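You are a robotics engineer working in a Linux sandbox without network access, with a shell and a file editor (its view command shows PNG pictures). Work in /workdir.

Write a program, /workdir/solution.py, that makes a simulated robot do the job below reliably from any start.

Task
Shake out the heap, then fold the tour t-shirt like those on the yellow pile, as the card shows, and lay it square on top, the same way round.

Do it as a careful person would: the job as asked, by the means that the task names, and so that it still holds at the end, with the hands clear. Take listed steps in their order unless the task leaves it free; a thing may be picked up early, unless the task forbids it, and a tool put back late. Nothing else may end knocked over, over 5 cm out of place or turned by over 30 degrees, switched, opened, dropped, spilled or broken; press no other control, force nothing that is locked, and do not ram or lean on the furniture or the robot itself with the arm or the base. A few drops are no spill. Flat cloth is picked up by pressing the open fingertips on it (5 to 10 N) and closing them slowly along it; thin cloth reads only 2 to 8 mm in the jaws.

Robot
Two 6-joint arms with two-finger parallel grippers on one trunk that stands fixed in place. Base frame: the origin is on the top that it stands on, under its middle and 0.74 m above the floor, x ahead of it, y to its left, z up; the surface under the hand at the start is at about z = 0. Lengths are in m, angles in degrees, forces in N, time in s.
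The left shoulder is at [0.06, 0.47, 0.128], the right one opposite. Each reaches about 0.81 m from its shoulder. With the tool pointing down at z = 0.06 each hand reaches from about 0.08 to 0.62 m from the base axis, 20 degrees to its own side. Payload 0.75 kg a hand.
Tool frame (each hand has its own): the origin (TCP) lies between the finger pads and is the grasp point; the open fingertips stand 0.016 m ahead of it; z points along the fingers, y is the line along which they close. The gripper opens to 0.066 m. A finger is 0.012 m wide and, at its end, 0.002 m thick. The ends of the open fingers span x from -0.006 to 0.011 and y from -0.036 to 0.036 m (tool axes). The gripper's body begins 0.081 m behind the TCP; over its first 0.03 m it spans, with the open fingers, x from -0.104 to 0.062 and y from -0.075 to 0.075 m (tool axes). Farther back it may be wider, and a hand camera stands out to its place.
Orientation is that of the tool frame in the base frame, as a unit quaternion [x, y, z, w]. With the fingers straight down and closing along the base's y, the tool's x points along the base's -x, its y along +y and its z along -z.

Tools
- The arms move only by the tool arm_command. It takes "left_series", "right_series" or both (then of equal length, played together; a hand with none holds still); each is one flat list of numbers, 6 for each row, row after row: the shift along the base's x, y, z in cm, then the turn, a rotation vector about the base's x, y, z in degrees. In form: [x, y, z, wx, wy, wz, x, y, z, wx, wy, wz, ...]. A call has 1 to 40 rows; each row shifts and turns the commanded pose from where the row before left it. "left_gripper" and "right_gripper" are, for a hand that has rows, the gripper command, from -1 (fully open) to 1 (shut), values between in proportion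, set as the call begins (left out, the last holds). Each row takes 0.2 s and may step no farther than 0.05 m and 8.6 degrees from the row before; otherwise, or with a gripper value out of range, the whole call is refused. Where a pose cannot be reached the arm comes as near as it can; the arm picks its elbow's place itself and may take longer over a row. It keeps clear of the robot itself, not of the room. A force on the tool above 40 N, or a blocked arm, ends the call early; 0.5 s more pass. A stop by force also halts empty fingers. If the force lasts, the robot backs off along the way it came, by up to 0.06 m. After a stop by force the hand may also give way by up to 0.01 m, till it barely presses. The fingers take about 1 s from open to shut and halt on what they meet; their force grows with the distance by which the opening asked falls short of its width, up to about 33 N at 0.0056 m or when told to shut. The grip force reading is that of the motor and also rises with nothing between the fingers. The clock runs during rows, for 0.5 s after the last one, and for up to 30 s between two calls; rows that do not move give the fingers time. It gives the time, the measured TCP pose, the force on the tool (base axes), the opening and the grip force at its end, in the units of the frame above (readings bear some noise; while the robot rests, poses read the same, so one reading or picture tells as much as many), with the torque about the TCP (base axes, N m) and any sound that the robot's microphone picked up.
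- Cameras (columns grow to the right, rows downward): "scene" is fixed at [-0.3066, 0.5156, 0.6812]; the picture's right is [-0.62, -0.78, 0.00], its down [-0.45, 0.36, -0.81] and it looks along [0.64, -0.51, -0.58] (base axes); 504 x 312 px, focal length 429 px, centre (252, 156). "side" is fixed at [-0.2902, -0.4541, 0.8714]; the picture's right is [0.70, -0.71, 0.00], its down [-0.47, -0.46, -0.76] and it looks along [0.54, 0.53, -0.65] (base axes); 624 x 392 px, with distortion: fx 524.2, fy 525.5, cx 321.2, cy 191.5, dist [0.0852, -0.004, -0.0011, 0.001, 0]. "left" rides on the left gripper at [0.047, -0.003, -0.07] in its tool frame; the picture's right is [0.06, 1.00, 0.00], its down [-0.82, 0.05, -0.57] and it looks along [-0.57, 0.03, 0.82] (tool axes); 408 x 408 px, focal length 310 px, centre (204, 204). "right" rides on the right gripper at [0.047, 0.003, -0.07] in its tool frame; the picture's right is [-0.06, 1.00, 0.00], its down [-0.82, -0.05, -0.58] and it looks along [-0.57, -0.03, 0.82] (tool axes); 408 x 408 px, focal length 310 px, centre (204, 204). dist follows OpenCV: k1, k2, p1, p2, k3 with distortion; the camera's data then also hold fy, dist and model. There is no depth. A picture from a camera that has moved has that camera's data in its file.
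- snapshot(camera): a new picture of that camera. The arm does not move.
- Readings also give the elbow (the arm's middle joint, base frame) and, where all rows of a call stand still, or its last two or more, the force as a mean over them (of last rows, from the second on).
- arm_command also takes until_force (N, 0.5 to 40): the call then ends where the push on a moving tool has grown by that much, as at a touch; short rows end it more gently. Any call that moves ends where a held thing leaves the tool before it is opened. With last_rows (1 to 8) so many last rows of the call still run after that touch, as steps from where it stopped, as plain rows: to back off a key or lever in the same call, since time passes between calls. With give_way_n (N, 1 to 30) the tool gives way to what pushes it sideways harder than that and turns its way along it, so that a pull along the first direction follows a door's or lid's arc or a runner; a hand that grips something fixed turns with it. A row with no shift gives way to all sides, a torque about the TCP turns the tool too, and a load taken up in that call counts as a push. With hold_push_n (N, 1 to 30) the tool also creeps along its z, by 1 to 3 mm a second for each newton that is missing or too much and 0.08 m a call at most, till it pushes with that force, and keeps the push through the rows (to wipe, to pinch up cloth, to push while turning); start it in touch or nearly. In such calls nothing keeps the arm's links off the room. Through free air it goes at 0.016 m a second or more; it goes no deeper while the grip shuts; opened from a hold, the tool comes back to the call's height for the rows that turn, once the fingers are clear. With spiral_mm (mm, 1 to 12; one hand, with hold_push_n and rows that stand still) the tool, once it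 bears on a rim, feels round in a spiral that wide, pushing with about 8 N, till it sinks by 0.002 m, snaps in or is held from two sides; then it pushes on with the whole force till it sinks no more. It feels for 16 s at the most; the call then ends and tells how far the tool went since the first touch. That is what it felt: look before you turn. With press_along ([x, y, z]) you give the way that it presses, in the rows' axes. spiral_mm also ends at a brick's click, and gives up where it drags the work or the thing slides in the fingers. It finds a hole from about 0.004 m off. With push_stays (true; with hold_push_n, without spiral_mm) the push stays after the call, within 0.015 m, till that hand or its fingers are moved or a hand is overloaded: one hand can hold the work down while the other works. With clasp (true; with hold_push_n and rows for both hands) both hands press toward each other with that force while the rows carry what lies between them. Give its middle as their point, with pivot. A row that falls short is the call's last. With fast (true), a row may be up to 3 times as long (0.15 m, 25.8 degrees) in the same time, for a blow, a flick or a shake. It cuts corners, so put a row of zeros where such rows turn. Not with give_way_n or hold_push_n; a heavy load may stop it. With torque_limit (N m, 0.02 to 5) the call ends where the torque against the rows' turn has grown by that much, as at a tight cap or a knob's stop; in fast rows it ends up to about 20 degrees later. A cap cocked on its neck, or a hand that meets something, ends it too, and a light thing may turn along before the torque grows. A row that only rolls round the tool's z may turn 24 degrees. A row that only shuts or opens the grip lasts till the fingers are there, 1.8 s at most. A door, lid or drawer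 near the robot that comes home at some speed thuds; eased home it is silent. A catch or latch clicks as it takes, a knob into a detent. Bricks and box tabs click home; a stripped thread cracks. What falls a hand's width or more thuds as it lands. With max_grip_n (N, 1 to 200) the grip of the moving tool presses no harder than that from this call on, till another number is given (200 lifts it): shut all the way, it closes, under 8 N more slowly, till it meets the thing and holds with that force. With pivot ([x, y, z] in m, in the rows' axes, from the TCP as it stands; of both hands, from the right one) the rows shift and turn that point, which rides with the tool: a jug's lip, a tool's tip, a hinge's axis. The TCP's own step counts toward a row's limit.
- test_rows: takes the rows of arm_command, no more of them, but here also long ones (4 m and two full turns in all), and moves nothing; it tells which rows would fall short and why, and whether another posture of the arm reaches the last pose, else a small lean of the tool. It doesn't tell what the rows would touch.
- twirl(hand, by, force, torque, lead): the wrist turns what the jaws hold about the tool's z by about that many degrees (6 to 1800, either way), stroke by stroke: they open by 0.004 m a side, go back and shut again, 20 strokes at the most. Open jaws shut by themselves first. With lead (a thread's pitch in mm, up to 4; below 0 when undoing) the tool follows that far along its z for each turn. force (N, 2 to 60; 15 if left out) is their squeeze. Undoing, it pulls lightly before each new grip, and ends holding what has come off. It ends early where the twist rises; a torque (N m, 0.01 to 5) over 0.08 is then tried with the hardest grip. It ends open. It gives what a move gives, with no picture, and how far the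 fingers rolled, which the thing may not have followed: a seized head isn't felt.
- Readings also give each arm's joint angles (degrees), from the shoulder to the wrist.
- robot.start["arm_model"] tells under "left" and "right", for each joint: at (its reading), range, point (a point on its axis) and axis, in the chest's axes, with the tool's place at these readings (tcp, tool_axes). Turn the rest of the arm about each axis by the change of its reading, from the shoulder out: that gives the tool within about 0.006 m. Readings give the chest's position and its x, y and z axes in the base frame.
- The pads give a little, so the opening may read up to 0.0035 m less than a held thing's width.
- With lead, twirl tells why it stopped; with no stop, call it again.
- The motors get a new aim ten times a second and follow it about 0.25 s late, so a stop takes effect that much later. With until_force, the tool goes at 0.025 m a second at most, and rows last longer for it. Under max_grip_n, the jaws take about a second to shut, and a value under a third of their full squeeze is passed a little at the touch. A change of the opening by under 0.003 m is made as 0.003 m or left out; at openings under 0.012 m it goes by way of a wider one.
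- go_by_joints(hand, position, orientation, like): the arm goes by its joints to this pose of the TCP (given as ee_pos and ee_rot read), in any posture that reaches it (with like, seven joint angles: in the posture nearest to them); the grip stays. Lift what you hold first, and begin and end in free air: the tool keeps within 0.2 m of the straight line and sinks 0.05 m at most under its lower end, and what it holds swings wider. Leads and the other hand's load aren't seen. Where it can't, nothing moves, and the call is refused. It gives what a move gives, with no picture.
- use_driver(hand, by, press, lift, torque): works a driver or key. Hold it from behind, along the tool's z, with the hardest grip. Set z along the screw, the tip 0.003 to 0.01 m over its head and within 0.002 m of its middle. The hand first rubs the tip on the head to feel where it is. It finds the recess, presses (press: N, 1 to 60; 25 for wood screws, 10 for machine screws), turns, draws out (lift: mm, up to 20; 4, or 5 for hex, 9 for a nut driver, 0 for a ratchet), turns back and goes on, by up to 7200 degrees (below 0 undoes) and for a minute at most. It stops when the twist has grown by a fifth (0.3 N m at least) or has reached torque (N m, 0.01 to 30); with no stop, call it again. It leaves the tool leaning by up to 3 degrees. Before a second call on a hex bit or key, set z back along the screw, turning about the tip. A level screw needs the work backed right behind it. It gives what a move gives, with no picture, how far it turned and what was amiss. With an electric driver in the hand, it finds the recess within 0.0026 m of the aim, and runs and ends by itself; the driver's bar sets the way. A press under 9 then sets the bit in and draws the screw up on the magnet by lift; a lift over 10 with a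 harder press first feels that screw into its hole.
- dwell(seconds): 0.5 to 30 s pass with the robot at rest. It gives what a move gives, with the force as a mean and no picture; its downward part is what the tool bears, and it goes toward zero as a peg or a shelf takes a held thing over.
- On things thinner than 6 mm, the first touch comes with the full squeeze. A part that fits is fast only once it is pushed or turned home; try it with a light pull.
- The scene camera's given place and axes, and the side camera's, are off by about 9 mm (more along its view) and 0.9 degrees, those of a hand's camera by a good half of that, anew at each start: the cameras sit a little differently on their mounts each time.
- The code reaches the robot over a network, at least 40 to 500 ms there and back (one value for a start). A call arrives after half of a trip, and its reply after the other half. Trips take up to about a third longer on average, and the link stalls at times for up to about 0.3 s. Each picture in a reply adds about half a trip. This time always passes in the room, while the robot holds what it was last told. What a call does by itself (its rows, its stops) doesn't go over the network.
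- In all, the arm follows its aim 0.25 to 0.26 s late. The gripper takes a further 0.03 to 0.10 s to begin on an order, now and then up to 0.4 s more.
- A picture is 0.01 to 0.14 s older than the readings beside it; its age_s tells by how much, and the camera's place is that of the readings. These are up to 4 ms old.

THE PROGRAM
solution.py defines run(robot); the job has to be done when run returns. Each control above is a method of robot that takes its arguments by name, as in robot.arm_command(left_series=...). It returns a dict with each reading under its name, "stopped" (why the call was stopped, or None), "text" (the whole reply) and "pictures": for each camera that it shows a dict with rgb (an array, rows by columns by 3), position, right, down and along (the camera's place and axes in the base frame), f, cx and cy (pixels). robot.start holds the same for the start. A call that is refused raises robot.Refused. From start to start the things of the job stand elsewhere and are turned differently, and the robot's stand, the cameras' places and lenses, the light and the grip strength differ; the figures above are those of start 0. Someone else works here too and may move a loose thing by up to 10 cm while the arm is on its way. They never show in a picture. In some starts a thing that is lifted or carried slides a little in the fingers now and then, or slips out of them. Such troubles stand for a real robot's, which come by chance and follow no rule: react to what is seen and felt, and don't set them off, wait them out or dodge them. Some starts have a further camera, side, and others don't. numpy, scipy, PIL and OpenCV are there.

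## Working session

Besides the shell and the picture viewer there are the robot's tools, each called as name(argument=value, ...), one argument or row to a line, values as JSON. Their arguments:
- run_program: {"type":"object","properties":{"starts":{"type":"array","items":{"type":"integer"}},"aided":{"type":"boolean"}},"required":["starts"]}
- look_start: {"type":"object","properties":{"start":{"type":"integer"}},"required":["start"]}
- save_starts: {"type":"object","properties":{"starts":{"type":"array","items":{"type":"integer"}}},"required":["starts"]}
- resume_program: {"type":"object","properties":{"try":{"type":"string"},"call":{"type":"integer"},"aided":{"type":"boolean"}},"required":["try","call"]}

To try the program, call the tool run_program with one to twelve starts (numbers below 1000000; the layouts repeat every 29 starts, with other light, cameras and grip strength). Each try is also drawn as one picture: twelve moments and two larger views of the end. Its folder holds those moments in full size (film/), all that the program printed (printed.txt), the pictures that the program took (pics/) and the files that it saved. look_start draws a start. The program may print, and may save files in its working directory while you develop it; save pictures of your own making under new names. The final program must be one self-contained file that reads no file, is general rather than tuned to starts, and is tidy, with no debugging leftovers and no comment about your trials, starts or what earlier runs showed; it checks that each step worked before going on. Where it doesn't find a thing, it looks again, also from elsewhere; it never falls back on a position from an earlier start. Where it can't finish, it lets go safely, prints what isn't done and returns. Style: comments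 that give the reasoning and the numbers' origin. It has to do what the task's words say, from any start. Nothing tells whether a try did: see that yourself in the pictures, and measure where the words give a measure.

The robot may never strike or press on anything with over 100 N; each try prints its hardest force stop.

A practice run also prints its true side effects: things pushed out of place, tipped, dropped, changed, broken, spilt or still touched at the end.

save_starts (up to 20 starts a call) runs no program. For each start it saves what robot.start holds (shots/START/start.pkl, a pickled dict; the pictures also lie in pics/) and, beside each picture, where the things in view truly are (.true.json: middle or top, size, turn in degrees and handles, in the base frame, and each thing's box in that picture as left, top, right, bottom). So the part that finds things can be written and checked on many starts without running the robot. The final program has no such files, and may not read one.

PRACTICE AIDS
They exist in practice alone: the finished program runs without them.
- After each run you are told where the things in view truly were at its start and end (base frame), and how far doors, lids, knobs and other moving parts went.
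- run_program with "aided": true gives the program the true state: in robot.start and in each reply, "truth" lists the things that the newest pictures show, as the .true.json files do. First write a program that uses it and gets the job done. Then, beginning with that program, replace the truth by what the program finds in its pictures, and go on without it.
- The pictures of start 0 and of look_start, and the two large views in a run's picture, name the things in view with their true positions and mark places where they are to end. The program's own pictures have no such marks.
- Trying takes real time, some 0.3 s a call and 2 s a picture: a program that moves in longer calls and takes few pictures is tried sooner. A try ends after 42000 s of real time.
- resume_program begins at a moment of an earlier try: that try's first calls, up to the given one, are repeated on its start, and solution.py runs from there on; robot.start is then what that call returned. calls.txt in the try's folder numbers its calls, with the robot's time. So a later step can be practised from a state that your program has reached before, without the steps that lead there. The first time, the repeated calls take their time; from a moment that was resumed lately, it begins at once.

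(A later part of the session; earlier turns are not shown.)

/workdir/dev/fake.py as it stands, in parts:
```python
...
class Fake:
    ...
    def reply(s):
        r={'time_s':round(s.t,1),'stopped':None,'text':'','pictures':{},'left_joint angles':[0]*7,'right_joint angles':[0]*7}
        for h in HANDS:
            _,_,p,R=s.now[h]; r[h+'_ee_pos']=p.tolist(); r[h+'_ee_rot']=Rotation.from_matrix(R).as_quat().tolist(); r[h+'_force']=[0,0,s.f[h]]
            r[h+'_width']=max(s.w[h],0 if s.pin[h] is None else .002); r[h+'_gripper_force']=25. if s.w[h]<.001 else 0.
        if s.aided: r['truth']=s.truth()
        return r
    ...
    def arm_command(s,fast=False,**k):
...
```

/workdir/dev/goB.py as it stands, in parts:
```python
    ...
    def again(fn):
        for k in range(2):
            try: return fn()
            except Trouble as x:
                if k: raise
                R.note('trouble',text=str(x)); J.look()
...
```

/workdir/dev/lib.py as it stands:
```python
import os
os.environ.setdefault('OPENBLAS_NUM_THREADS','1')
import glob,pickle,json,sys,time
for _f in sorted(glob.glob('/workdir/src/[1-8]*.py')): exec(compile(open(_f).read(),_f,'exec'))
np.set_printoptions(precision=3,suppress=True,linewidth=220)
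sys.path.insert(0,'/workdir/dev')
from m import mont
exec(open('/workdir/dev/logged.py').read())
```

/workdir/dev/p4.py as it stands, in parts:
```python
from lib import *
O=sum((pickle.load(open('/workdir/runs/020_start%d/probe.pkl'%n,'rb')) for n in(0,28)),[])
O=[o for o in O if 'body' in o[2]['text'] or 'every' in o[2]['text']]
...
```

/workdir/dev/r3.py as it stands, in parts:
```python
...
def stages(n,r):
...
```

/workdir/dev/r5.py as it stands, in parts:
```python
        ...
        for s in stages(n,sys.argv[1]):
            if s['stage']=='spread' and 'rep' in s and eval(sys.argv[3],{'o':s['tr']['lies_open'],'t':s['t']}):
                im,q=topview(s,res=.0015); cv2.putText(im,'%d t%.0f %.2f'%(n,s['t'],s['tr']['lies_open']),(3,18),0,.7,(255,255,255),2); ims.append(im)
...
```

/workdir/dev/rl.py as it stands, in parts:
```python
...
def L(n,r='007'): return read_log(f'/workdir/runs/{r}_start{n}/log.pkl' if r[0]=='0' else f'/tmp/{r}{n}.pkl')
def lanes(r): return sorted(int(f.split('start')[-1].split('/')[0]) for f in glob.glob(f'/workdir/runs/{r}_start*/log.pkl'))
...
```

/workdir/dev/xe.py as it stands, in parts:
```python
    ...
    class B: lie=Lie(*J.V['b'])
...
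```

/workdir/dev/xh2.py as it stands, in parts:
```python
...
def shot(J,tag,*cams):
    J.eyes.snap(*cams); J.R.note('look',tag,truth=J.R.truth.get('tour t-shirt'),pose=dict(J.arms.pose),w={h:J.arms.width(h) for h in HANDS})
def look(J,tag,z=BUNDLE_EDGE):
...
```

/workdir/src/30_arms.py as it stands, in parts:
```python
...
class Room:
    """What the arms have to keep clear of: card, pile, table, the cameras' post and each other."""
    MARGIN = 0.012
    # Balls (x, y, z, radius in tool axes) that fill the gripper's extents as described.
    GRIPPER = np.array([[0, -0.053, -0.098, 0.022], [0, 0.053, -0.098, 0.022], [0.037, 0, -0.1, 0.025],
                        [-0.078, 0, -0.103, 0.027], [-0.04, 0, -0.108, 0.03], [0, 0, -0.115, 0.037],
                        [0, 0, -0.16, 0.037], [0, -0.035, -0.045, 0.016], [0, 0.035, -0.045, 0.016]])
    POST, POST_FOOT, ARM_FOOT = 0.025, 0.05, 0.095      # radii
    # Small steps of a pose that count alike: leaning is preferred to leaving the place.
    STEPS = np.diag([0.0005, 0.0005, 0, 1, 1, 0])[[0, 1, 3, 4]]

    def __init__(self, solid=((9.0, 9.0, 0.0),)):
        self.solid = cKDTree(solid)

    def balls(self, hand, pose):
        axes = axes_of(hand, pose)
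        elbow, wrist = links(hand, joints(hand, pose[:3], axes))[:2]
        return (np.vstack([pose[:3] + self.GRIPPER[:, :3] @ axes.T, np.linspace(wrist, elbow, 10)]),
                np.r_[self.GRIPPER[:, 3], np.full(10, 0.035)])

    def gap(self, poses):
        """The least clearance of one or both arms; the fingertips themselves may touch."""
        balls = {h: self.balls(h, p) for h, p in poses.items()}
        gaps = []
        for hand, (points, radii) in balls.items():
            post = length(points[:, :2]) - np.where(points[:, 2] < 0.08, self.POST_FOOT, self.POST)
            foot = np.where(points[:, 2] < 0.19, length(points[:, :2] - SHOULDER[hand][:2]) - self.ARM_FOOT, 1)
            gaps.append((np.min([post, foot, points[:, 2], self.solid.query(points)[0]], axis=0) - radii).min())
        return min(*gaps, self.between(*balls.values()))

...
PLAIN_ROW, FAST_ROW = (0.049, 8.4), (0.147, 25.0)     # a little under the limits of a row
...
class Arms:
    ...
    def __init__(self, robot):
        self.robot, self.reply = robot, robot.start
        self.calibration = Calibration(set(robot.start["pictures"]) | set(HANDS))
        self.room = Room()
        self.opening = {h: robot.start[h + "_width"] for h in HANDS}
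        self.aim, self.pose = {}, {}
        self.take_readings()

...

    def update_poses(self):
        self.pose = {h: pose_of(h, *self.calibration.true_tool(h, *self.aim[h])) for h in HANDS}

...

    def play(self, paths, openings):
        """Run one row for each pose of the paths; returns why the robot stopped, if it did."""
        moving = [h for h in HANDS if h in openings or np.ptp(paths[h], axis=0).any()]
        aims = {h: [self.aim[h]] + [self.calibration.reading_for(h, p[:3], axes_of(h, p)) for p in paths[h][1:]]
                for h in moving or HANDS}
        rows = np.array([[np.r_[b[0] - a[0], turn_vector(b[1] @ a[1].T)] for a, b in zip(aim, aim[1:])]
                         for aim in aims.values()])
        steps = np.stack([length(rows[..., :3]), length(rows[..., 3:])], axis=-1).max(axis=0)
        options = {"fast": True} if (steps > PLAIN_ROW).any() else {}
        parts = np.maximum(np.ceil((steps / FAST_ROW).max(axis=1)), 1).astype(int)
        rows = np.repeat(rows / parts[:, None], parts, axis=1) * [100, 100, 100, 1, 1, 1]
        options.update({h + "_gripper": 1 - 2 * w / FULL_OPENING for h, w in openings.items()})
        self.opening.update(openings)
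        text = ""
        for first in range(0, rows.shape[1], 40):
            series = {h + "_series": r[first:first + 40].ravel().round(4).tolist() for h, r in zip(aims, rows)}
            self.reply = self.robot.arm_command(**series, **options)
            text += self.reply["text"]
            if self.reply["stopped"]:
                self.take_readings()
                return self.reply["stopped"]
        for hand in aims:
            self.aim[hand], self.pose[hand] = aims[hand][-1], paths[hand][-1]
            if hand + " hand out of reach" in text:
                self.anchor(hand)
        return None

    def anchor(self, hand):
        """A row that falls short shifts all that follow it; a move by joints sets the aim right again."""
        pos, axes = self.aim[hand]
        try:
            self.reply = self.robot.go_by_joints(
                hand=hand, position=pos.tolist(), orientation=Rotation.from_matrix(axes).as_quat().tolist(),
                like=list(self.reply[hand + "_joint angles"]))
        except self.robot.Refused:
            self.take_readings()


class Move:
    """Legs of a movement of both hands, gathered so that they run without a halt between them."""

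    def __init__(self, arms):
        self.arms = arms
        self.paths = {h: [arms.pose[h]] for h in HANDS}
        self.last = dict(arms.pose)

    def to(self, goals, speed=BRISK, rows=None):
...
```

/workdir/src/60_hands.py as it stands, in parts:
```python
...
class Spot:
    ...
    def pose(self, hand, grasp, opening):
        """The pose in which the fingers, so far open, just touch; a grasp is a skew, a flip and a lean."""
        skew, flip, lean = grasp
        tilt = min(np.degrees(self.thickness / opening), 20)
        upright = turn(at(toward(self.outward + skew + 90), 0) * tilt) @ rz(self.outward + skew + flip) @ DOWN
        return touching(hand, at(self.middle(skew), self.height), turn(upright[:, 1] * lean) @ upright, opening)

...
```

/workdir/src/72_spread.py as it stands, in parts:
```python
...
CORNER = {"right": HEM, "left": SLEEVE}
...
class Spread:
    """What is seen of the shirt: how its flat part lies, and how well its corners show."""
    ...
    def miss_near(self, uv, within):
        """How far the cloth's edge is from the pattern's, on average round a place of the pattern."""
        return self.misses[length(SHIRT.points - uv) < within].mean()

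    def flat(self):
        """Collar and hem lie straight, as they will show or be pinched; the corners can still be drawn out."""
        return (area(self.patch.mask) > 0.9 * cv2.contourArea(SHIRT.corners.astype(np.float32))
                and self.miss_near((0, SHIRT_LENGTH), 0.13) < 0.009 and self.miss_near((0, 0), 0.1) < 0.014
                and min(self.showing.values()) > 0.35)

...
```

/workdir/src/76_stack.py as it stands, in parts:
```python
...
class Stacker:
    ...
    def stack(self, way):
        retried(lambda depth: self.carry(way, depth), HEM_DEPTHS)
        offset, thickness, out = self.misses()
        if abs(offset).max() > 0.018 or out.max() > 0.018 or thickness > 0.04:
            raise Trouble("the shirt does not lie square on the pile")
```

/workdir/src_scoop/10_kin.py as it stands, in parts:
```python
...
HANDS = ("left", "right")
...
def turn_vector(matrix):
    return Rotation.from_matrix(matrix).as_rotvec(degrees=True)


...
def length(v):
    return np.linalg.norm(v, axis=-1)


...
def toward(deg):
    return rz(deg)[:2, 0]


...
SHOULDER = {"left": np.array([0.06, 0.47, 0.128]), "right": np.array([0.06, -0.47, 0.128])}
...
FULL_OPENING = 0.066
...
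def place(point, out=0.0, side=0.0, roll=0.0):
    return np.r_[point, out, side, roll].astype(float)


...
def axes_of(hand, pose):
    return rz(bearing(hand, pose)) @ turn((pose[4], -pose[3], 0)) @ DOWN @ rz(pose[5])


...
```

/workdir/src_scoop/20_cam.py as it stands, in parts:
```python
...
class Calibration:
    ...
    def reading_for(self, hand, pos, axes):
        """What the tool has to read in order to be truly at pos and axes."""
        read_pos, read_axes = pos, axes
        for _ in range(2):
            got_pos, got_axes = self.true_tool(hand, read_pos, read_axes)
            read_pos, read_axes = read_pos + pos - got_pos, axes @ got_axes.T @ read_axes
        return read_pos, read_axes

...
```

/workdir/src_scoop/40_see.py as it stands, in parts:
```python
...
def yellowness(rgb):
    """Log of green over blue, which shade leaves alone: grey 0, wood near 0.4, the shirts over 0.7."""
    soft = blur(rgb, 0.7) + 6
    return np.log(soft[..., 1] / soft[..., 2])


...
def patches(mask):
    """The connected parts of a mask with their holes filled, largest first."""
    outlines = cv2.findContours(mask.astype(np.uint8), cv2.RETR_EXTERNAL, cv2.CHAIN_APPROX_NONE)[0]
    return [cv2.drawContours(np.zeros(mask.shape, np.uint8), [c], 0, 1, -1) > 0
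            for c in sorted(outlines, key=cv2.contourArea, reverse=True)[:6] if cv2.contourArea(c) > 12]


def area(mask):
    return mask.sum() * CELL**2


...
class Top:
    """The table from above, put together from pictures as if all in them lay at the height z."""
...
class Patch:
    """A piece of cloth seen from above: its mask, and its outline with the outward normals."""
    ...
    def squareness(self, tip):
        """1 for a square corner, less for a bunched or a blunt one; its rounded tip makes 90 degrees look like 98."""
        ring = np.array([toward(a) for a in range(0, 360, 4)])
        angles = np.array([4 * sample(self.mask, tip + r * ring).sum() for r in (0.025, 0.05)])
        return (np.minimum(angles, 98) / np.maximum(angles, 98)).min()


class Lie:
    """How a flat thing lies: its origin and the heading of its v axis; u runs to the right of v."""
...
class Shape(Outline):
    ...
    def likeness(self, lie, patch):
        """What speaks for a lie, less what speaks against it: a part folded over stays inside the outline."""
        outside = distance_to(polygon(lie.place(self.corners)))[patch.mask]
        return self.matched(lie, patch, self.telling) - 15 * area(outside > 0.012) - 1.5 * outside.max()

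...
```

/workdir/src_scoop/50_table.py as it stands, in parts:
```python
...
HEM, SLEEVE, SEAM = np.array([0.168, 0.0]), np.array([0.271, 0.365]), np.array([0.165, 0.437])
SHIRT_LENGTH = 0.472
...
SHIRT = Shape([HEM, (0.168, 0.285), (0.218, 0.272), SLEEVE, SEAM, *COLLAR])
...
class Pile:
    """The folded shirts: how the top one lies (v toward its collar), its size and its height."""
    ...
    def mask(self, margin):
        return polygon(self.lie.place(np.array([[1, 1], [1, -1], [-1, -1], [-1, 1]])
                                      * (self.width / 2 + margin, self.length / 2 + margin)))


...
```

View /workdir/view/a.jpg

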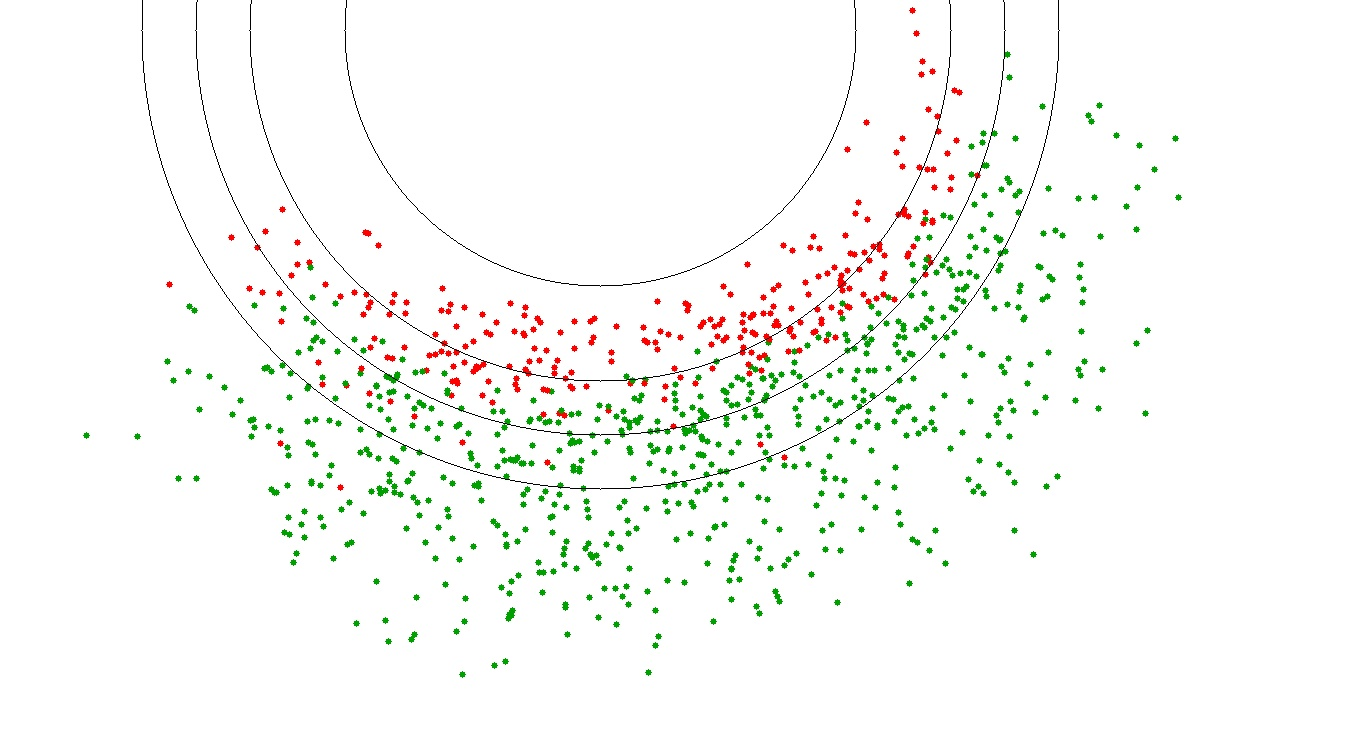

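```bash
cd /workdir/dev; cat > p5.py <<'EOF'
from rl import *
O=sum((pickle.load(open('/workdir/runs/020_start%d/probe.pkl'%n,'rb')) for n in(0,28)),[])
O=[o for o in O if 'body' in o[2]['text'] or 'every' in o[2]['text']]
bad=np.array(['body' in o[2]['text'] for o in O]); h='left'; R=Room(); B=[R.balls(h,o[0]) for o in O]; X=np.array([b[0] for b in B]); r=B[0][1]; d=length(X[...,:2]-SHOULDER[h][:2])-r; res=[]
for z1 in(.06,.07,.08,.09,.1,.11):
  for a in np.arange(.1,.135,.005):
    for b in np.arange(.06,.11,.005):
        p=(np.where(X[...,2]<z1,d-a,np.where(X[...,2]<.19,d-b,1)).min(1)<.012); res.append((2*(bad&~p).sum()+(~bad&p).sum(),(bad&~p).sum(),(~bad&p).sum(),z1,a,b))
print(np.array(sorted(res)[:5]))
for rd in('007','009','010','011'):
  for n in lanes(rd):
    last={}; o=[]; first=None
    for e in L(n,rd):
        if e[0]=='note':
            if e[3][0]=='pinch' and first is None: first=e[1]
            continue
        for t in e[4].get('truth') or []:
            k=t['name']+('low' if t['name'].startswith('folded') and t['centre'][2]<.02 else '')
            if 'patch' in k: continue
            if k in last and length(np.subtract(t['centre'],last[k]))>.008 and (k!='tour t-shirt' or first is None): o.append((k,round(e[1]),(np.subtract(t['centre'],last[k])*1e3).round().tolist()))
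            last[k]=t['centre']
    if o: print(rd,n,o[:4])
for n in lanes('011'):
    e=[e[4] for e in L(n,'011') if e[0]=='note' and e[3][0]=='pile'][0]; l=Lie(*e['layout']); print(n,l.origin,l.way,'near sleeve r %.3f'%length(l.place((SLEEVE-.024*toward(13))*[-1,1])-SHOULDER['left'][:2]),end=' | ')
EOF
python3 p5.py; cat xe.py | head -40
```

```text
[[119.     36.     47.      0.08    0.12    0.085]
 [119.     37.     45.      0.08    0.12    0.06 ]
 [119.     37.     45.      0.08    0.12    0.065]
 [119.     37.     45.      0.08    0.12    0.07 ]
 [119.     37.     45.      0.08    0.12    0.075]]
007 0 [('tour t-shirt', 16, [-1.0, -1.0, -8.0])]
007 1 [('tour t-shirt', 20, [0.0, 0.0, -15.0])]
007 3 [('tour t-shirt', 20, [-1.0, 0.0, -9.0])]
007 6 [('tour t-shirt', 20, [-1.0, 1.0, -9.0])]
007 11 [('tour t-shirt', 23, [12.0, 3.0, -1.0])]
009 1 [('tour t-shirt', 24, [1.0, -1.0, -9.0])]
009 2 [('tour t-shirt', 21, [0.0, -1.0, -9.0])]
009 3 [('tour t-shirt', 24, [-1.0, 1.0, -8.0])]
009 8 [('folding card', 198, [12.0, 0.0, 0.0])]
009 11 [('tour t-shirt', 23, [9.0, 1.0, 0.0])]
009 18 [('tour t-shirt', 21, [1.0, -1.0, -9.0])]
010 1 [('tour t-shirt', 23, [1.0, -1.0, -9.0])]
010 2 [('tour t-shirt', 21, [0.0, -1.0, -9.0])]
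010 3 [('tour t-shirt', 24, [-1.0, 1.0, -8.0])]
010 11 [('tour t-shirt', 24, [9.0, 0.0, 0.0])]
010 18 [('tour t-shirt', 21, [1.0, -1.0, -8.0])]
011 1 [('tour t-shirt', 25, [-1.0, 0.0, -9.0])]
011 2 [('tour t-shirt', 23, [0.0, 0.0, -10.0])]
011 11 [('tour t-shirt', 26, [10.0, 2.0, -1.0])]
011 18 [('tour t-shirt', 23, [0.0, 0.0, -9.0])]
0 [ 0.245 -0.09 ] 78 near sleeve r 0.158 | 1 [ 0.32  -0.065] 98 near sleeve r 0.216 | 2 [ 0.305 -0.1  ] 90 near sleeve r 0.210 | 3 [ 0.315 -0.095] 90 near sleeve r 0.206 | 4 [ 0.28  -0.095] 90 near sleeve r 0.207 | 6 [ 0.325 -0.055] 90 near sleeve r 0.166 | 8 [ 0.3   -0.075] 90 near sleeve r 0.186 | 11 [ 0.315 -0.055] 82 near sleeve r 0.147 | 18 [ 0.315 -0.065] 98 near sleeve r 0.217 | 21 [ 0.315 -0.075] 90 near sleeve r 0.186 | 23 [ 0.315 -0.055] 90 near sleeve r 0.166 | 28 [ 0.3   -0.055] 86 near sleeve r 0.150 | STATE='/workdir/st/h18.pkl'; SLACK=.015
def experiment(J):
    class B: lie=Lie(*J.V['b'])
    E=J.V['size']-.002; S=Stacker(J); A=J.arms; g=.070; J.hands.pinch=lambda s:0
    m=S.lift(B,E,g); lg=J.hands.let_go
    def lg2(*a,**k):
        if A.holds('left'): shot(J,'jaw lay',*HANDS); shot(J,'lift','scene','side'); J.save('down')
        lg(*a,**k)
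    J.hands.let_go=lg2
    S.hanging=lambda:(shot(J,'hang',*J.eyes.fixed),J.save('hang')); S.lay(m,E,E-g); end(J,S); J.save('laid')
```

```bash
cd /workdir/dev; cat r3.py | head -40; cat > r23.py <<'EOF'
# r23.py round : measures of all spread looks
from r5 import *
r=sys.argv[1]; FA=cv2.contourArea(SHIRT.corners.astype(np.float32))
for n in lanes(r):
    S=stages(n,r)
    for i,s in enumerate(S):
        if s['stage'] not in('spread','keep') or 'lie' not in s or not i: continue
        t=s['tr']['lies_open']
        if not eval(sys.argv[2]): continue
        Z=s['seen'] if 'seen' in s else None
        p=Patch(patches(s['top'].yellow&~s['pile'])[0],s['top']) if Z is None else Z.patch
        Z=Spread(p,s['lie']); K=list(Z.tips)
        print(n,'t%.0f'%s['t'],s['stage'][0],'%.2f'%t,'a%.2f'%(area(p.mask)/FA),'lk%.2f'%SHIRT.likeness(Z.lie,p),'R%d'%Z.recognised,'col%.0f hem%.0f'%(1e3*Z.miss_near((0,SHIRT_LENGTH),.13),1e3*Z.miss_near((0,0),.1)),'off',[round(1e3*length(Z.tips[k]-Z.lie.place(CORNER[k[0]]*(k[1],1)))) for k in K],'sq',[round(100*p.squareness(Z.tips[k])) for k in K],'FLAT'*Z.flat())
EOF
```

```text
# r3.py round "[starts]" : fold stages with lies and spots
from rl import *
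def tipsof(sp):
    if 'xy' in sp: d=toward(sp['closing'])*sp['opening']/2; return sp['xy']-d,sp['xy']+d
    if 'tips' in sp: return sp['tips']
    return sp['inner'],sp['inner']+toward(sp['outward'])*sp['opening']
def stages(n,r):
    G=L(n,r); C=Calibration(['left','right','scene','side']); out=[]; P=[]; sp=None
    for k,t,w,a,rep in G:
        if k=='note' and a[0]=='cal': C.errors=rep['errors']; wood=rep['wood']
        if k=='arm_command': P=[]
        if k=='snapshot': P.append(C.correct(Picture(a['camera'],rep['pictures'][a['camera']])))
        if k=='note' and a[0]=='look': out.append(dict(stage=a[1],t=t,P=list(P),tr=rep.get('truth'),wood=wood))
        if k=='note' and a[0] in('spread','lie') and out: out[-1]['lie']=Lie(*rep['lie']); out[-1]['rep']=rep
        if k=='note' and a[0]=='spots' and out: out[-1].setdefault('spots',rep['spots']); sp=rep['spots']
        if k=='note' and a[0]=='pinch' and out and 'spots' in out[-1] and out[-1]['spots'] is sp and 'xy' not in list(sp.values())[0]:
            for h in sp:
                p=rep['pose'][h]; R=axes_of(h,p); c=p[:3]+R@[.002,0,TIP]; sp[h]['tips']=[(c+k*R[:,1]*sp[h]['opening']/2)[:2] for k in(-1,1)]
    return out
def draw(n,s,z=.005,k=1):
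    T=Top([(p,yellowness(p.rgb)-s['wood'][p.name]) for p in s['P'] if p.name in HANDS],z); im=cv2.resize(T.rgb[...,::-1].clip(0,255).astype(np.uint8),None,fx=k,fy=k,interpolation=cv2.INTER_CUBIC); q=lambda p:tuple(((map_cell(p)+.5)*k-.5).round().astype(int).tolist())
    if 'lie' in s: cv2.line(im,q(s['lie'].place((-.1,0))),q(s['lie'].place((.1,0))),(255,255,255)); cv2.line(im,q(s['lie'].origin),q(s['lie'].place((0,.472 if s['stage']!='hem' else -.23))),(255,255,255))
    for sp in s.get('spots',{}).values(): a,b=tipsof(sp); cv2.line(im,q(a),q(b),(0,200,0),2)
    if s['tr'] and 'own_corners' in s['tr']:
        for i,c in enumerate(s['tr']['own_corners']+[s['tr']['neck']]): cv2.circle(im,q(c),2,[(0,0,255),(255,0,255),(255,0,0),(255,255,0),(255,255,255)][i],-1)
    im=(im[70*k:400*k,90*k:470*k] if s['stage']!='end' else im[220*k:430*k,350*k:592*k]).copy(); cv2.putText(im,'%d %s t%.0f'%(n,s['stage'],s['t']),(3,14),0,.5,(255,255,255),1); return im
if __name__=='__main__':
    rows=[]
    for n in eval(sys.argv[2]):
        S=stages(n,sys.argv[1]); i=[j for j,s in enumerate(S) if s['stage']!='spread']
        if i: rows.append([draw(n,s,.045 if s['stage']=='end' else .005) for s in S[i[0]-1:][:6]])
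    k=max(map(len,rows)); mont([i for r in rows for i in (r+[r[0]*0]*k)[:k]],'/workdir/view/a.jpg',k,min(330,int(2000/k*330/380)))
```

```bash
cd /workdir/dev; cat > r23.py <<'EOF'
# r23.py round cond : measures of all spread looks
from r5 import *
FA=cv2.contourArea(SHIRT.corners.astype(np.float32))
def patch_of(n,r,s):
    e=[e[4] for e in L(n,r) if e[0]=='note' and e[3][0]=='pile'][0] if n not in patch_of.__dict__ else patch_of.__dict__[n]; patch_of.__dict__[n]=e
    p=Pile.__new__(Pile); p.lie=Lie(e['origin'],e['way']); p.width,p.length,p.height=e['size']
    T=Top([(q,yellowness(q.rgb)-s['wood'][q.name]) for q in s['P'] if s['stage']=='keep' or q.name in HANDS],.003); return Patch(patches(T.yellow&~p.mask(.015))[0],T)
if __name__=='__main__':
  r=sys.argv[1]
  for n in lanes(r):
    S=stages(n,r)
    for i,s in enumerate(S):
        if s['stage'] not in('spread','keep') or 'lie' not in s or not i: continue
        t=s['tr']['lies_open']; k=s['stage']=='keep'
        if not eval(sys.argv[2]): continue
        p=patch_of(n,r,s); Z=Spread(p,s['lie']); K=list(Z.tips)
        print(n,'t%.0f'%s['t'],s['stage'][0],'%.2f'%t,'a%.2f'%(area(p.mask)/FA),'lk%.2f'%SHIRT.likeness(Z.lie,p),'R%d'%Z.recognised,'col%.0f hem%.0f'%(1e3*Z.miss_near((0,SHIRT_LENGTH),.13),1e3*Z.miss_near((0,0),.1)),'off',*[round(1e3*length(Z.tips[k]-Z.lie.place(CORNER[k[0]]*(k[1],1)))) for k in K],'sq',*[round(100*p.squareness(Z.tips[k])) for k in K],'FLAT'*Z.flat())
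EOF
python3 r23.py 011 "t>.8"; echo; python3 r23.py 011 "k or t<.5"
```

```text
Traceback (most recent call last):
  File "/workdir/dev/r23.py", line 17, in <module>
    print(n,'t%.0f'%s['t'],s['stage'][0],'%.2f'%t,'a%.2f'%(area(p.mask)/FA),'lk%.2f'%SHIRT.likeness(Z.lie,p),'R%d'%Z.recognised,'col%.0f hem%.0f'%(1e3*Z.miss_near((0,SHIRT_LENGTH),.13),1e3*Z.miss_near((0,0),.1)),'off',*[round(1e3*length(Z.tips[k]-Z.lie.place(CORNER[k[0]]*(k[1],1)))) for k in K],'sq',*[round(100*p.squareness(Z.tips[k])) for k in K],'FLAT'*Z.flat())
                                                                                                                                                                                                                                                                                                                                                              ~~~~~~^~~~~~~~~
TypeError: can't multiply sequence by non-int of type 'numpy.bool'
Traceback (most recent call last):
  File "/workdir/dev/r23.py", line 17, in <module>
    print(n,'t%.0f'%s['t'],s['stage'][0],'%.2f'%t,'a%.2f'%(area(p.mask)/FA),'lk%.2f'%SHIRT.likeness(Z.lie,p),'R%d'%Z.recognised,'col%.0f hem%.0f'%(1e3*Z.miss_near((0,SHIRT_LENGTH),.13),1e3*Z.miss_near((0,0),.1)),'off',*[round(1e3*length(Z.tips[k]-Z.lie.place(CORNER[k[0]]*(k[1],1)))) for k in K],'sq',*[round(100*p.squareness(Z.tips[k])) for k in K],'FLAT'*Z.flat())
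                                                                                                                                                                                                                                                                                                                                                              ~~~~~~^~~~~~~~~
TypeError: can't multiply sequence by non-int of type 'numpy.bool'
```

```bash
cd /workdir/dev; sed -i "s/'FLAT'\*Z.flat()/'FLAT'*bool(Z.flat())/" r23.py; python3 r23.py 011 "t>.8"; echo; python3 r23.py 011 "k or t<.5"
```

```text
1 t114 s 0.87 a0.92 lk0.66 R1 col40 hem1 off 15 11 3 4 sq 90 88 94 94 
1 t138 s 0.94 a1.00 lk0.83 R1 col8 hem1 off 7 26 12 7 sq 91 74 94 98 FLAT
2 t170 s 0.91 a0.97 lk0.64 R1 col11 hem4 off 17 14 5 20 sq 88 74 94 84 
2 t192 s 0.91 a0.96 lk0.60 R1 col7 hem4 off 5 65 9 13 sq 94 68 94 98 
2 t216 s 0.92 a0.97 lk0.78 R1 col7 hem1 off 71 10 7 7 sq 84 98 91 91 
2 t239 s 0.98 a1.04 lk0.90 R1 col5 hem2 off 2 5 13 7 sq 94 91 88 88 FLAT
3 t151 s 0.95 a1.01 lk0.94 R1 col5 hem1 off 3 21 8 4 sq 94 79 88 94 FLAT
3 t174 s 0.90 a0.95 lk0.60 R1 col29 hem1 off 32 2 7 1 sq 79 94 94 91 
3 t197 s 0.96 a1.01 lk0.73 R1 col11 hem2 off 22 5 2 5 sq 77 91 94 94 
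3 t221 s 0.96 a1.02 lk0.72 R1 col12 hem2 off 15 2 14 4 sq 84 88 94 94 
3 t244 s 0.89 a0.92 lk0.52 R1 col31 hem1 off 2 65 2 17 sq 91 77 88 91 
4 t153 s 0.90 a0.94 lk0.68 R1 col22 hem2 off 23 4 10 26 sq 94 84 73 88 
4 t178 s 0.95 a1.00 lk0.81 R1 col8 hem1 off 7 15 16 7 sq 91 88 78 98 FLAT
6 t124 s 0.85 a0.88 lk0.66 R1 col5 hem47 off 14 3 20 77 sq 86 88 61 94 
6 t148 s 0.88 a0.91 lk0.54 R1 col5 hem28 off 11 53 35 31 sq 94 94 88 90 
6 t176 s 0.91 a0.95 lk0.69 R1 col6 hem2 off 48 4 3 17 sq 77 91 94 98 FLAT
8 t138 s 0.83 a0.87 lk0.46 R1 col7 hem29 off 18 78 32 78 sq 94 77 94 70 
8 t162 s 0.95 a1.00 lk0.82 R1 col6 hem2 off 7 13 10 22 sq 91 94 78 94 FLAT
11 t92 s 0.85 a0.88 lk0.63 R1 col53 hem4 off 7 9 19 3 sq 79 98 82 94 
11 t114 s 0.87 a0.91 lk0.60 R1 col5 hem12 off 4 63 18 52 sq 88 82 91 98 
11 t141 s 0.92 a0.97 lk0.76 R1 col6 hem7 off 4 5 16 42 sq 90 84 84 88 FLAT
21 t127 s 0.85 a0.89 lk0.57 R1 col13 hem18 off 10 8 15 60 sq 84 88 65 88 
21 t149 s 0.95 a0.99 lk0.75 R1 col5 hem5 off 6 9 1 38 sq 94 82 79 94 FLAT
23 t136 s 0.94 a0.98 lk0.75 R1 col6 hem4 off 9 9 3 23 sq 94 84 82 94 FLAT

0 t69 k 0.57 a0.58 lk0.14 R0 col19 hem55 off 0 49 89 0 sq 0 90 73 0 
0 t132 k 0.62 a0.66 lk0.21 R0 col7 hem151 off 35 11 0 82 sq 68 91 0 82 
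0 t167 k 0.63 a0.65 lk0.18 R0 col138 hem15 off 88 43 17 45 sq 69 49 84 77 
0 t201 k 0.53 a0.54 lk0.19 R0 col6 hem169 off 87 3 0 89 sq 77 84 0 70 
0 t236 k 0.31 a0.30 lk0.08 R0 col8 hem329 off 87 29 0 0 sq 49 86 0 0 
0 t241 s 0.31 a0.30 lk0.15 R0 col143 hem89 off 2 0 0 19 sq 94 0 0 45 
1 t92 k 0.63 a0.66 lk0.35 R1 col11 hem122 off 24 17 0 55 sq 88 84 0 74 
2 t90 k 0.59 a0.61 lk0.33 R1 col12 hem110 off 37 62 22 0 sq 98 86 73 0 
2 t148 k 0.62 a0.63 lk0.36 R1 col21 hem102 off 5 26 0 33 sq 82 98 0 77 
3 t71 k 0.56 a0.58 lk0.31 R1 col10 hem188 off 21 6 0 0 sq 78 84 0 0 
3 t128 k 0.62 a0.64 lk0.39 R1 col10 hem136 off 3 12 0 77 sq 90 91 0 72 
3 t293 k 0.55 a0.57 lk0.34 R1 col8 hem150 off 37 16 0 84 sq 82 88 0 78 
4 t86 k 0.56 a0.58 lk0.31 R1 col6 hem112 off 85 81 21 0 sq 94 77 53 0 
4 t128 k 0.61 a0.63 lk0.45 R1 col4 hem149 off 13 4 0 61 sq 88 84 0 78 
6 t102 k 0.67 a0.70 lk0.50 R1 col9 hem126 off 25 7 0 69 sq 94 98 0 69 
6 t225 s 0.45 a0.46 lk0.25 R0 col34 hem25 off 0 0 11 0 sq 0 0 88 0 
6 t234 s 0.45 a0.46 lk0.25 R0 col34 hem25 off 0 0 12 0 sq 0 0 84 0 
6 t244 s 0.45 a0.46 lk0.25 R0 col34 hem25 off 0 0 9 0 sq 0 0 91 0 
6 t254 s 0.45 a0.46 lk0.25 R0 col34 hem26 off 0 0 11 0 sq 0 0 84 0 
8 t67 k 0.58 a0.60 lk0.34 R1 col10 hem119 off 51 54 15 0 sq 91 84 57 0 
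8 t112 k 0.57 a0.58 lk0.29 R1 col25 hem122 off 12 47 0 48 sq 65 88 0 65 
11 t70 k 0.65 a0.68 lk0.44 R1 col7 hem135 off 3 5 0 67 sq 82 94 0 72 
11 t254 s 0.24 a0.24 lk0.20 R0 col240 hem21 off 0 0 8 0 sq 0 0 94 0 
18 t87 k 0.54 a0.56 lk0.37 R1 col7 hem112 off 14 0 9 0 sq 88 0 65 0 
18 t125 k 0.63 a0.65 lk0.13 R0 col154 hem5 off 0 34 15 25 sq 0 69 84 82 
18 t195 k 0.52 a0.55 lk0.26 R0 col31 hem115 off 9 0 0 51 sq 73 0 0 70 
18 t266 k 0.55 a0.57 lk0.28 R1 col11 hem132 off 0 15 36 0 sq 0 84 49 0 
21 t70 k 0.45 a0.45 lk0.22 R0 col38 hem128 off 0 49 8 0 sq 0 72 37 0 
21 t75 s 0.45 a0.45 lk0.23 R0 col37 hem129 off 0 40 8 0 sq 0 79 49 0 
21 t106 k 0.55 a0.55 lk0.28 R1 col7 hem141 off 79 6 0 58 sq 69 91 0 73 
23 t75 k 0.67 a0.67 lk0.49 R1 col7 hem111 off 53 14 20 0 sq 98 84 49 0 
23 t114 k 0.60 a0.62 lk0.30 R1 col7 hem106 off 38 37 0 42 sq 49 94 0 79 
28 t64 k 0.54 a0.55 lk0.20 R0 col13 hem121 off 44 73 13 0 sq 77 65 37 0 
28 t99 k 0.37 a0.36 lk0.22 R0 col11 hem126 off 0 0 22 0 sq 0 0 53 0 
28 t103 s 0.37 a0.36 lk0.24 R0 col6 hem130 off 0 0 19 0 sq 0 0 53 0 
28 t135 k 0.58 a0.60 lk0.23 R0 col17 hem151 off 4 57 26 0 sq 88 77 65 0 
28 t200 k 0.44 a0.45 lk0.26 R0 col107 hem3 off 0 0 50 6 sq 0 0 91 94 
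28 t205 s 0.44 a0.44 lk0.27 R0 col112 hem4 off 0 0 50 7 sq 0 0 82 94 
28 t268 k 0.43 a0.44 lk0.20 R0 col28 hem186 off 25 0 0 0 sq 49 0 0 0 
28 t272 s 0.43 a0.44 lk0.21 R0 col28 hem188 off 23 0 0 0 sq 45 0 0 0 
```

```bash
cd /workdir; cp -r src src_E0; python3 - <<'EOF'
import re
def sub(f,a,b,n=1):
    p='/workdir/src/'+f; s=open(p).read(); assert s.count(a)>=1,(f,a); open(p,'w').write(s.replace(a,b,n))
# ---- room
sub('30_arms.py','''    POST, POST_FOOT, ARM_FOOT = 0.025, 0.05, 0.095      # radii
''','''    # Radii below and above 8 cm; those of an arm's foot take in the margin that the robot keeps from it.
    POST, ARM_FOOT = (0.05, 0.025), (0.118, 0.092)
''')
sub('30_arms.py','''            post = length(points[:, :2]) - np.where(points[:, 2] < 0.08, self.POST_FOOT, self.POST)
            foot = np.where(points[:, 2] < 0.19, length(points[:, :2] - SHOULDER[hand][:2]) - self.ARM_FOOT, 1)
            gaps.append((np.min([post, foot, points[:, 2], self.solid.query(points)[0]], axis=0) - radii).min())
''','''            xy, z = points[:, :2], points[:, 2]
            post = length(xy) - np.where(z < 0.08, *self.POST)
            foot = np.where(z < 0.19, length(xy - SHOULDER[hand][:2]) - np.where(z < 0.08, *self.ARM_FOOT), 1)
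            gaps.append((np.min([post, foot, z, self.solid.query(points)[0]], axis=0) - radii).min())
''')
s=open('/workdir/src/30_arms.py').read()
i,j=s.index('    def play(self'),s.index('class Move:')
s=s[:i]+'''    def rows_for(self, paths, hands):
        """The aims that make the hands follow their paths, the rows between these, and whether they are fast."""
        aims = {h: [self.aim[h]] + [self.calibration.reading_for(h, p[:3], axes_of(h, p)) for p in paths[h][1:]]
                for h in hands}
        rows = np.array([[np.r_[b[0] - a[0], turn_vector(b[1] @ a[1].T)] for a, b in zip(aim, aim[1:])]
                         for aim in aims.values()])
        steps = np.stack([length(rows[..., :3]), length(rows[..., 3:])], axis=-1).max(axis=0)
        parts = np.maximum(np.ceil((steps / FAST_ROW).max(axis=1)), 1).astype(int)
        rows = np.repeat(rows / parts[:, None], parts, axis=1) * [100, 100, 100, 1, 1, 1]
        calls = [{h + "_series": r[first:first + 40].ravel().round(4).tolist() for h, r in zip(hands, rows)}
                 for first in range(0, rows.shape[1], 40)]
        return aims, calls, bool((steps > PLAIN_ROW).any())

    def in_reach(self, paths, hands):
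        """Whether the robot itself finds that it can follow the paths."""
        return "fall short" not in self.robot.test_rows(**self.rows_for(paths, hands)[1][0])["text"]

    def play(self, paths, openings):
        """Run one row for each pose of the paths; returns why the robot stopped, if it did."""
        hands = [h for h in HANDS if h in openings or np.ptp(paths[h], axis=0).any()] or HANDS
        aims, calls, fast = self.rows_for(paths, hands)
        grips = {h + "_gripper": 1 - 2 * w / FULL_OPENING for h, w in openings.items()}
        self.opening.update(openings)
        for series in calls:
            self.reply = self.robot.arm_command(**series, **grips, fast=fast)
            self.adrift.update(h for h in hands if self.reply["stopped"] or h + " hand out of reach" in self.reply["text"])
            if self.reply["stopped"]:
                self.take_readings(hands)
                return self.reply["stopped"]
        for hand in hands:
            self.aim[hand], self.pose[hand] = aims[hand][-1], paths[hand][-1]
            if hand in self.adrift and self.pose[hand][2] > 0.1:
                self.anchor(hand)
        return None

    def anchor(self, hand):
        """A stop or a row that falls short shifts all later rows; a move by joints sets the aim right again."""
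        pos, axes = self.aim[hand]
        try:
            self.reply = self.robot.go_by_joints(
                hand=hand, position=pos.tolist(), orientation=Rotation.from_matrix(axes).as_quat().tolist(),
                like=list(self.reply[hand + "_joint angles"]))
            self.adrift.discard(hand)
        except self.robot.Refused:
            self.take_readings([hand])


'''+s[j:]
a=s[s.index('        self.aim, self.pose = {}, {}'):s.index('    def update_poses')]
s=s.replace(a,'''        self.aim, self.pose, self.adrift = {}, {}, set()
        self.take_readings(HANDS)

    def take_readings(self, hands):
        """After a stop the robot aims at where its hands are, and so must the next rows."""
        for hand in hands:
            self.aim[hand] = (np.array(self.reply[hand + "_ee_pos"], float),
                              Rotation.from_quat(self.reply[hand + "_ee_rot"]).as_matrix())
        self.update_poses()

''')
open('/workdir/src/30_arms.py','w').write(s)
EOF
grep -n "def go_by_joints\|def arm_command\|def test_rows\|warn" dev/fake.py | head -20; python3 - <<'EOF'
import sys; sys.path.insert(0,'/workdir/dev')
import os; os.chdir('/workdir/dev')
from rl import *
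for rd in('009','010','011'):
  for n in lanes(rd):
    G=[e for e in L(n,rd) if e[0] in('arm_command','go_by_joints')]
    for a,b in zip(G,G[1:]):
        if 'out of reach' in a[4]['text']: t=a[4]['text']; i=t.index('out of reach'); print(rd,n,'t%.0f'%a[1],b[0],'%.1f s'%(b[1]-a[1]),t[max(i-60,0):i+200].replace('\n',' '))
EOF
```

```text
26:        s.c=c=kw.get("cloth") or Cloth(**kw); s.t=0; s.lat=.15; s.warn={}; s.grabs=[]; s.film=[] if film else None; s.tf=0
55:        if v>s.warn.get(k,(0,))[0]: s.warn[k]=(round(float(v),3),round(s.t,1))
120:    def arm_command(s,fast=False,**k):
009 6 t127 go_by_joints 0.9 s , 49.2, 47.9] left_elbow: [0.046, 0.5071, 0.4309] left hand out of reach, approached as far as the arm can: row 12 (row 12: the arm would meet the robot's body; short by 0.009 m and 0.0 degrees) right_ee_pos: [0.1969, -0.0449, 0.0184] right_ee_rot: [-0.37, 0.9
009 23 t117 arm_command 1.7 s 1, 52.7, 32.9] left_elbow: [0.014, 0.5299, 0.424] left hand out of reach, approached as far as the arm can: row 10 (row 10: the arm would meet the robot's body; short by 0.007 m and 0.0 degrees) right_ee_pos: [0.2758, -0.3256, 0.3024] right_ee_rot: [0.468, 0.8
009 23 t127 arm_command 1.6 s , 53.0, 31.6] left_elbow: [0.015, 0.5272, 0.4249] left hand out of reach, approached as far as the arm can: row 10 (row 10: the arm would meet the robot's body; short by 0.015 m and 0.0 degrees) right_ee_pos: [0.2768, -0.3265, 0.3027] right_ee_rot: [0.466, 0.8
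009 23 t138 go_by_joints 1.0 s , 53.1, 44.0] left_elbow: [0.0219, 0.523, 0.4268] left hand out of reach, approached as far as the arm can: row 11 (row 11: the arm would meet the robot's body; short by 0.016 m and 0.0 degrees) right_ee_pos: [0.277, -0.3257, 0.3026] right_ee_rot: [0.467, 0.88
010 28 t176 go_by_joints 1.0 s  64.9, -33.3] left_elbow: [0.0518, 0.485, 0.4331] left hand out of reach, approached as far as the arm can: row 14 (row 14: the arm would meet the robot's body; short by 0.013 m and 0.0 degrees) right_ee_pos: [0.282, -0.3139, 0.3194] right_ee_rot: [0.452, 0.89
010 28 t215 go_by_joints 1.4 s 3.7, -99.5] right_elbow: [0.1739, -0.302, 0.357] right hand out of reach, approached as far as the arm can: row 7 (row 7: joint 5 at its end (1 is at the shoulder); short by 0.02 m and 2.0 degrees) left joints allow a turn about the tool's z of: [250.0, -90.0]
011 2 t99 go_by_joints 1.0 s , 66.2, -46.7] left_elbow: [0.053, 0.491, 0.4333] left hand out of reach, approached as far as the arm can: row 14 (row 14: the arm would meet the robot's body; short by 0.021 m and 0.0 degrees) right_ee_pos: [0.2808, -0.3254, 0.3019] right_ee_rot: [0.497, 0.8
011 8 t74 arm_command 1.5 s  73.6, 40.1] left_elbow: [0.0169, 0.4851, 0.4301] left hand out of reach, approached as far as the arm can: row 6 (row 6: the arm would meet the robot's body; short by 0.007 m and 0.0 degrees) right_ee_pos: [0.2832, -0.3192, 0.3004] right_ee_rot: [0.469, 0.883
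011 8 t76 arm_command 3.3 s , 57.8, 33.2] left_elbow: [0.0759, 0.464, 0.4332] left hand out of reach, approached as far as the arm can: row 4 (row 4: the arm would meet the robot's body; short by 0.004 m and 0.0 degrees) right_ee_pos: [0.2831, -0.3194, 0.3002] right_ee_rot: [0.469, 0.883
```

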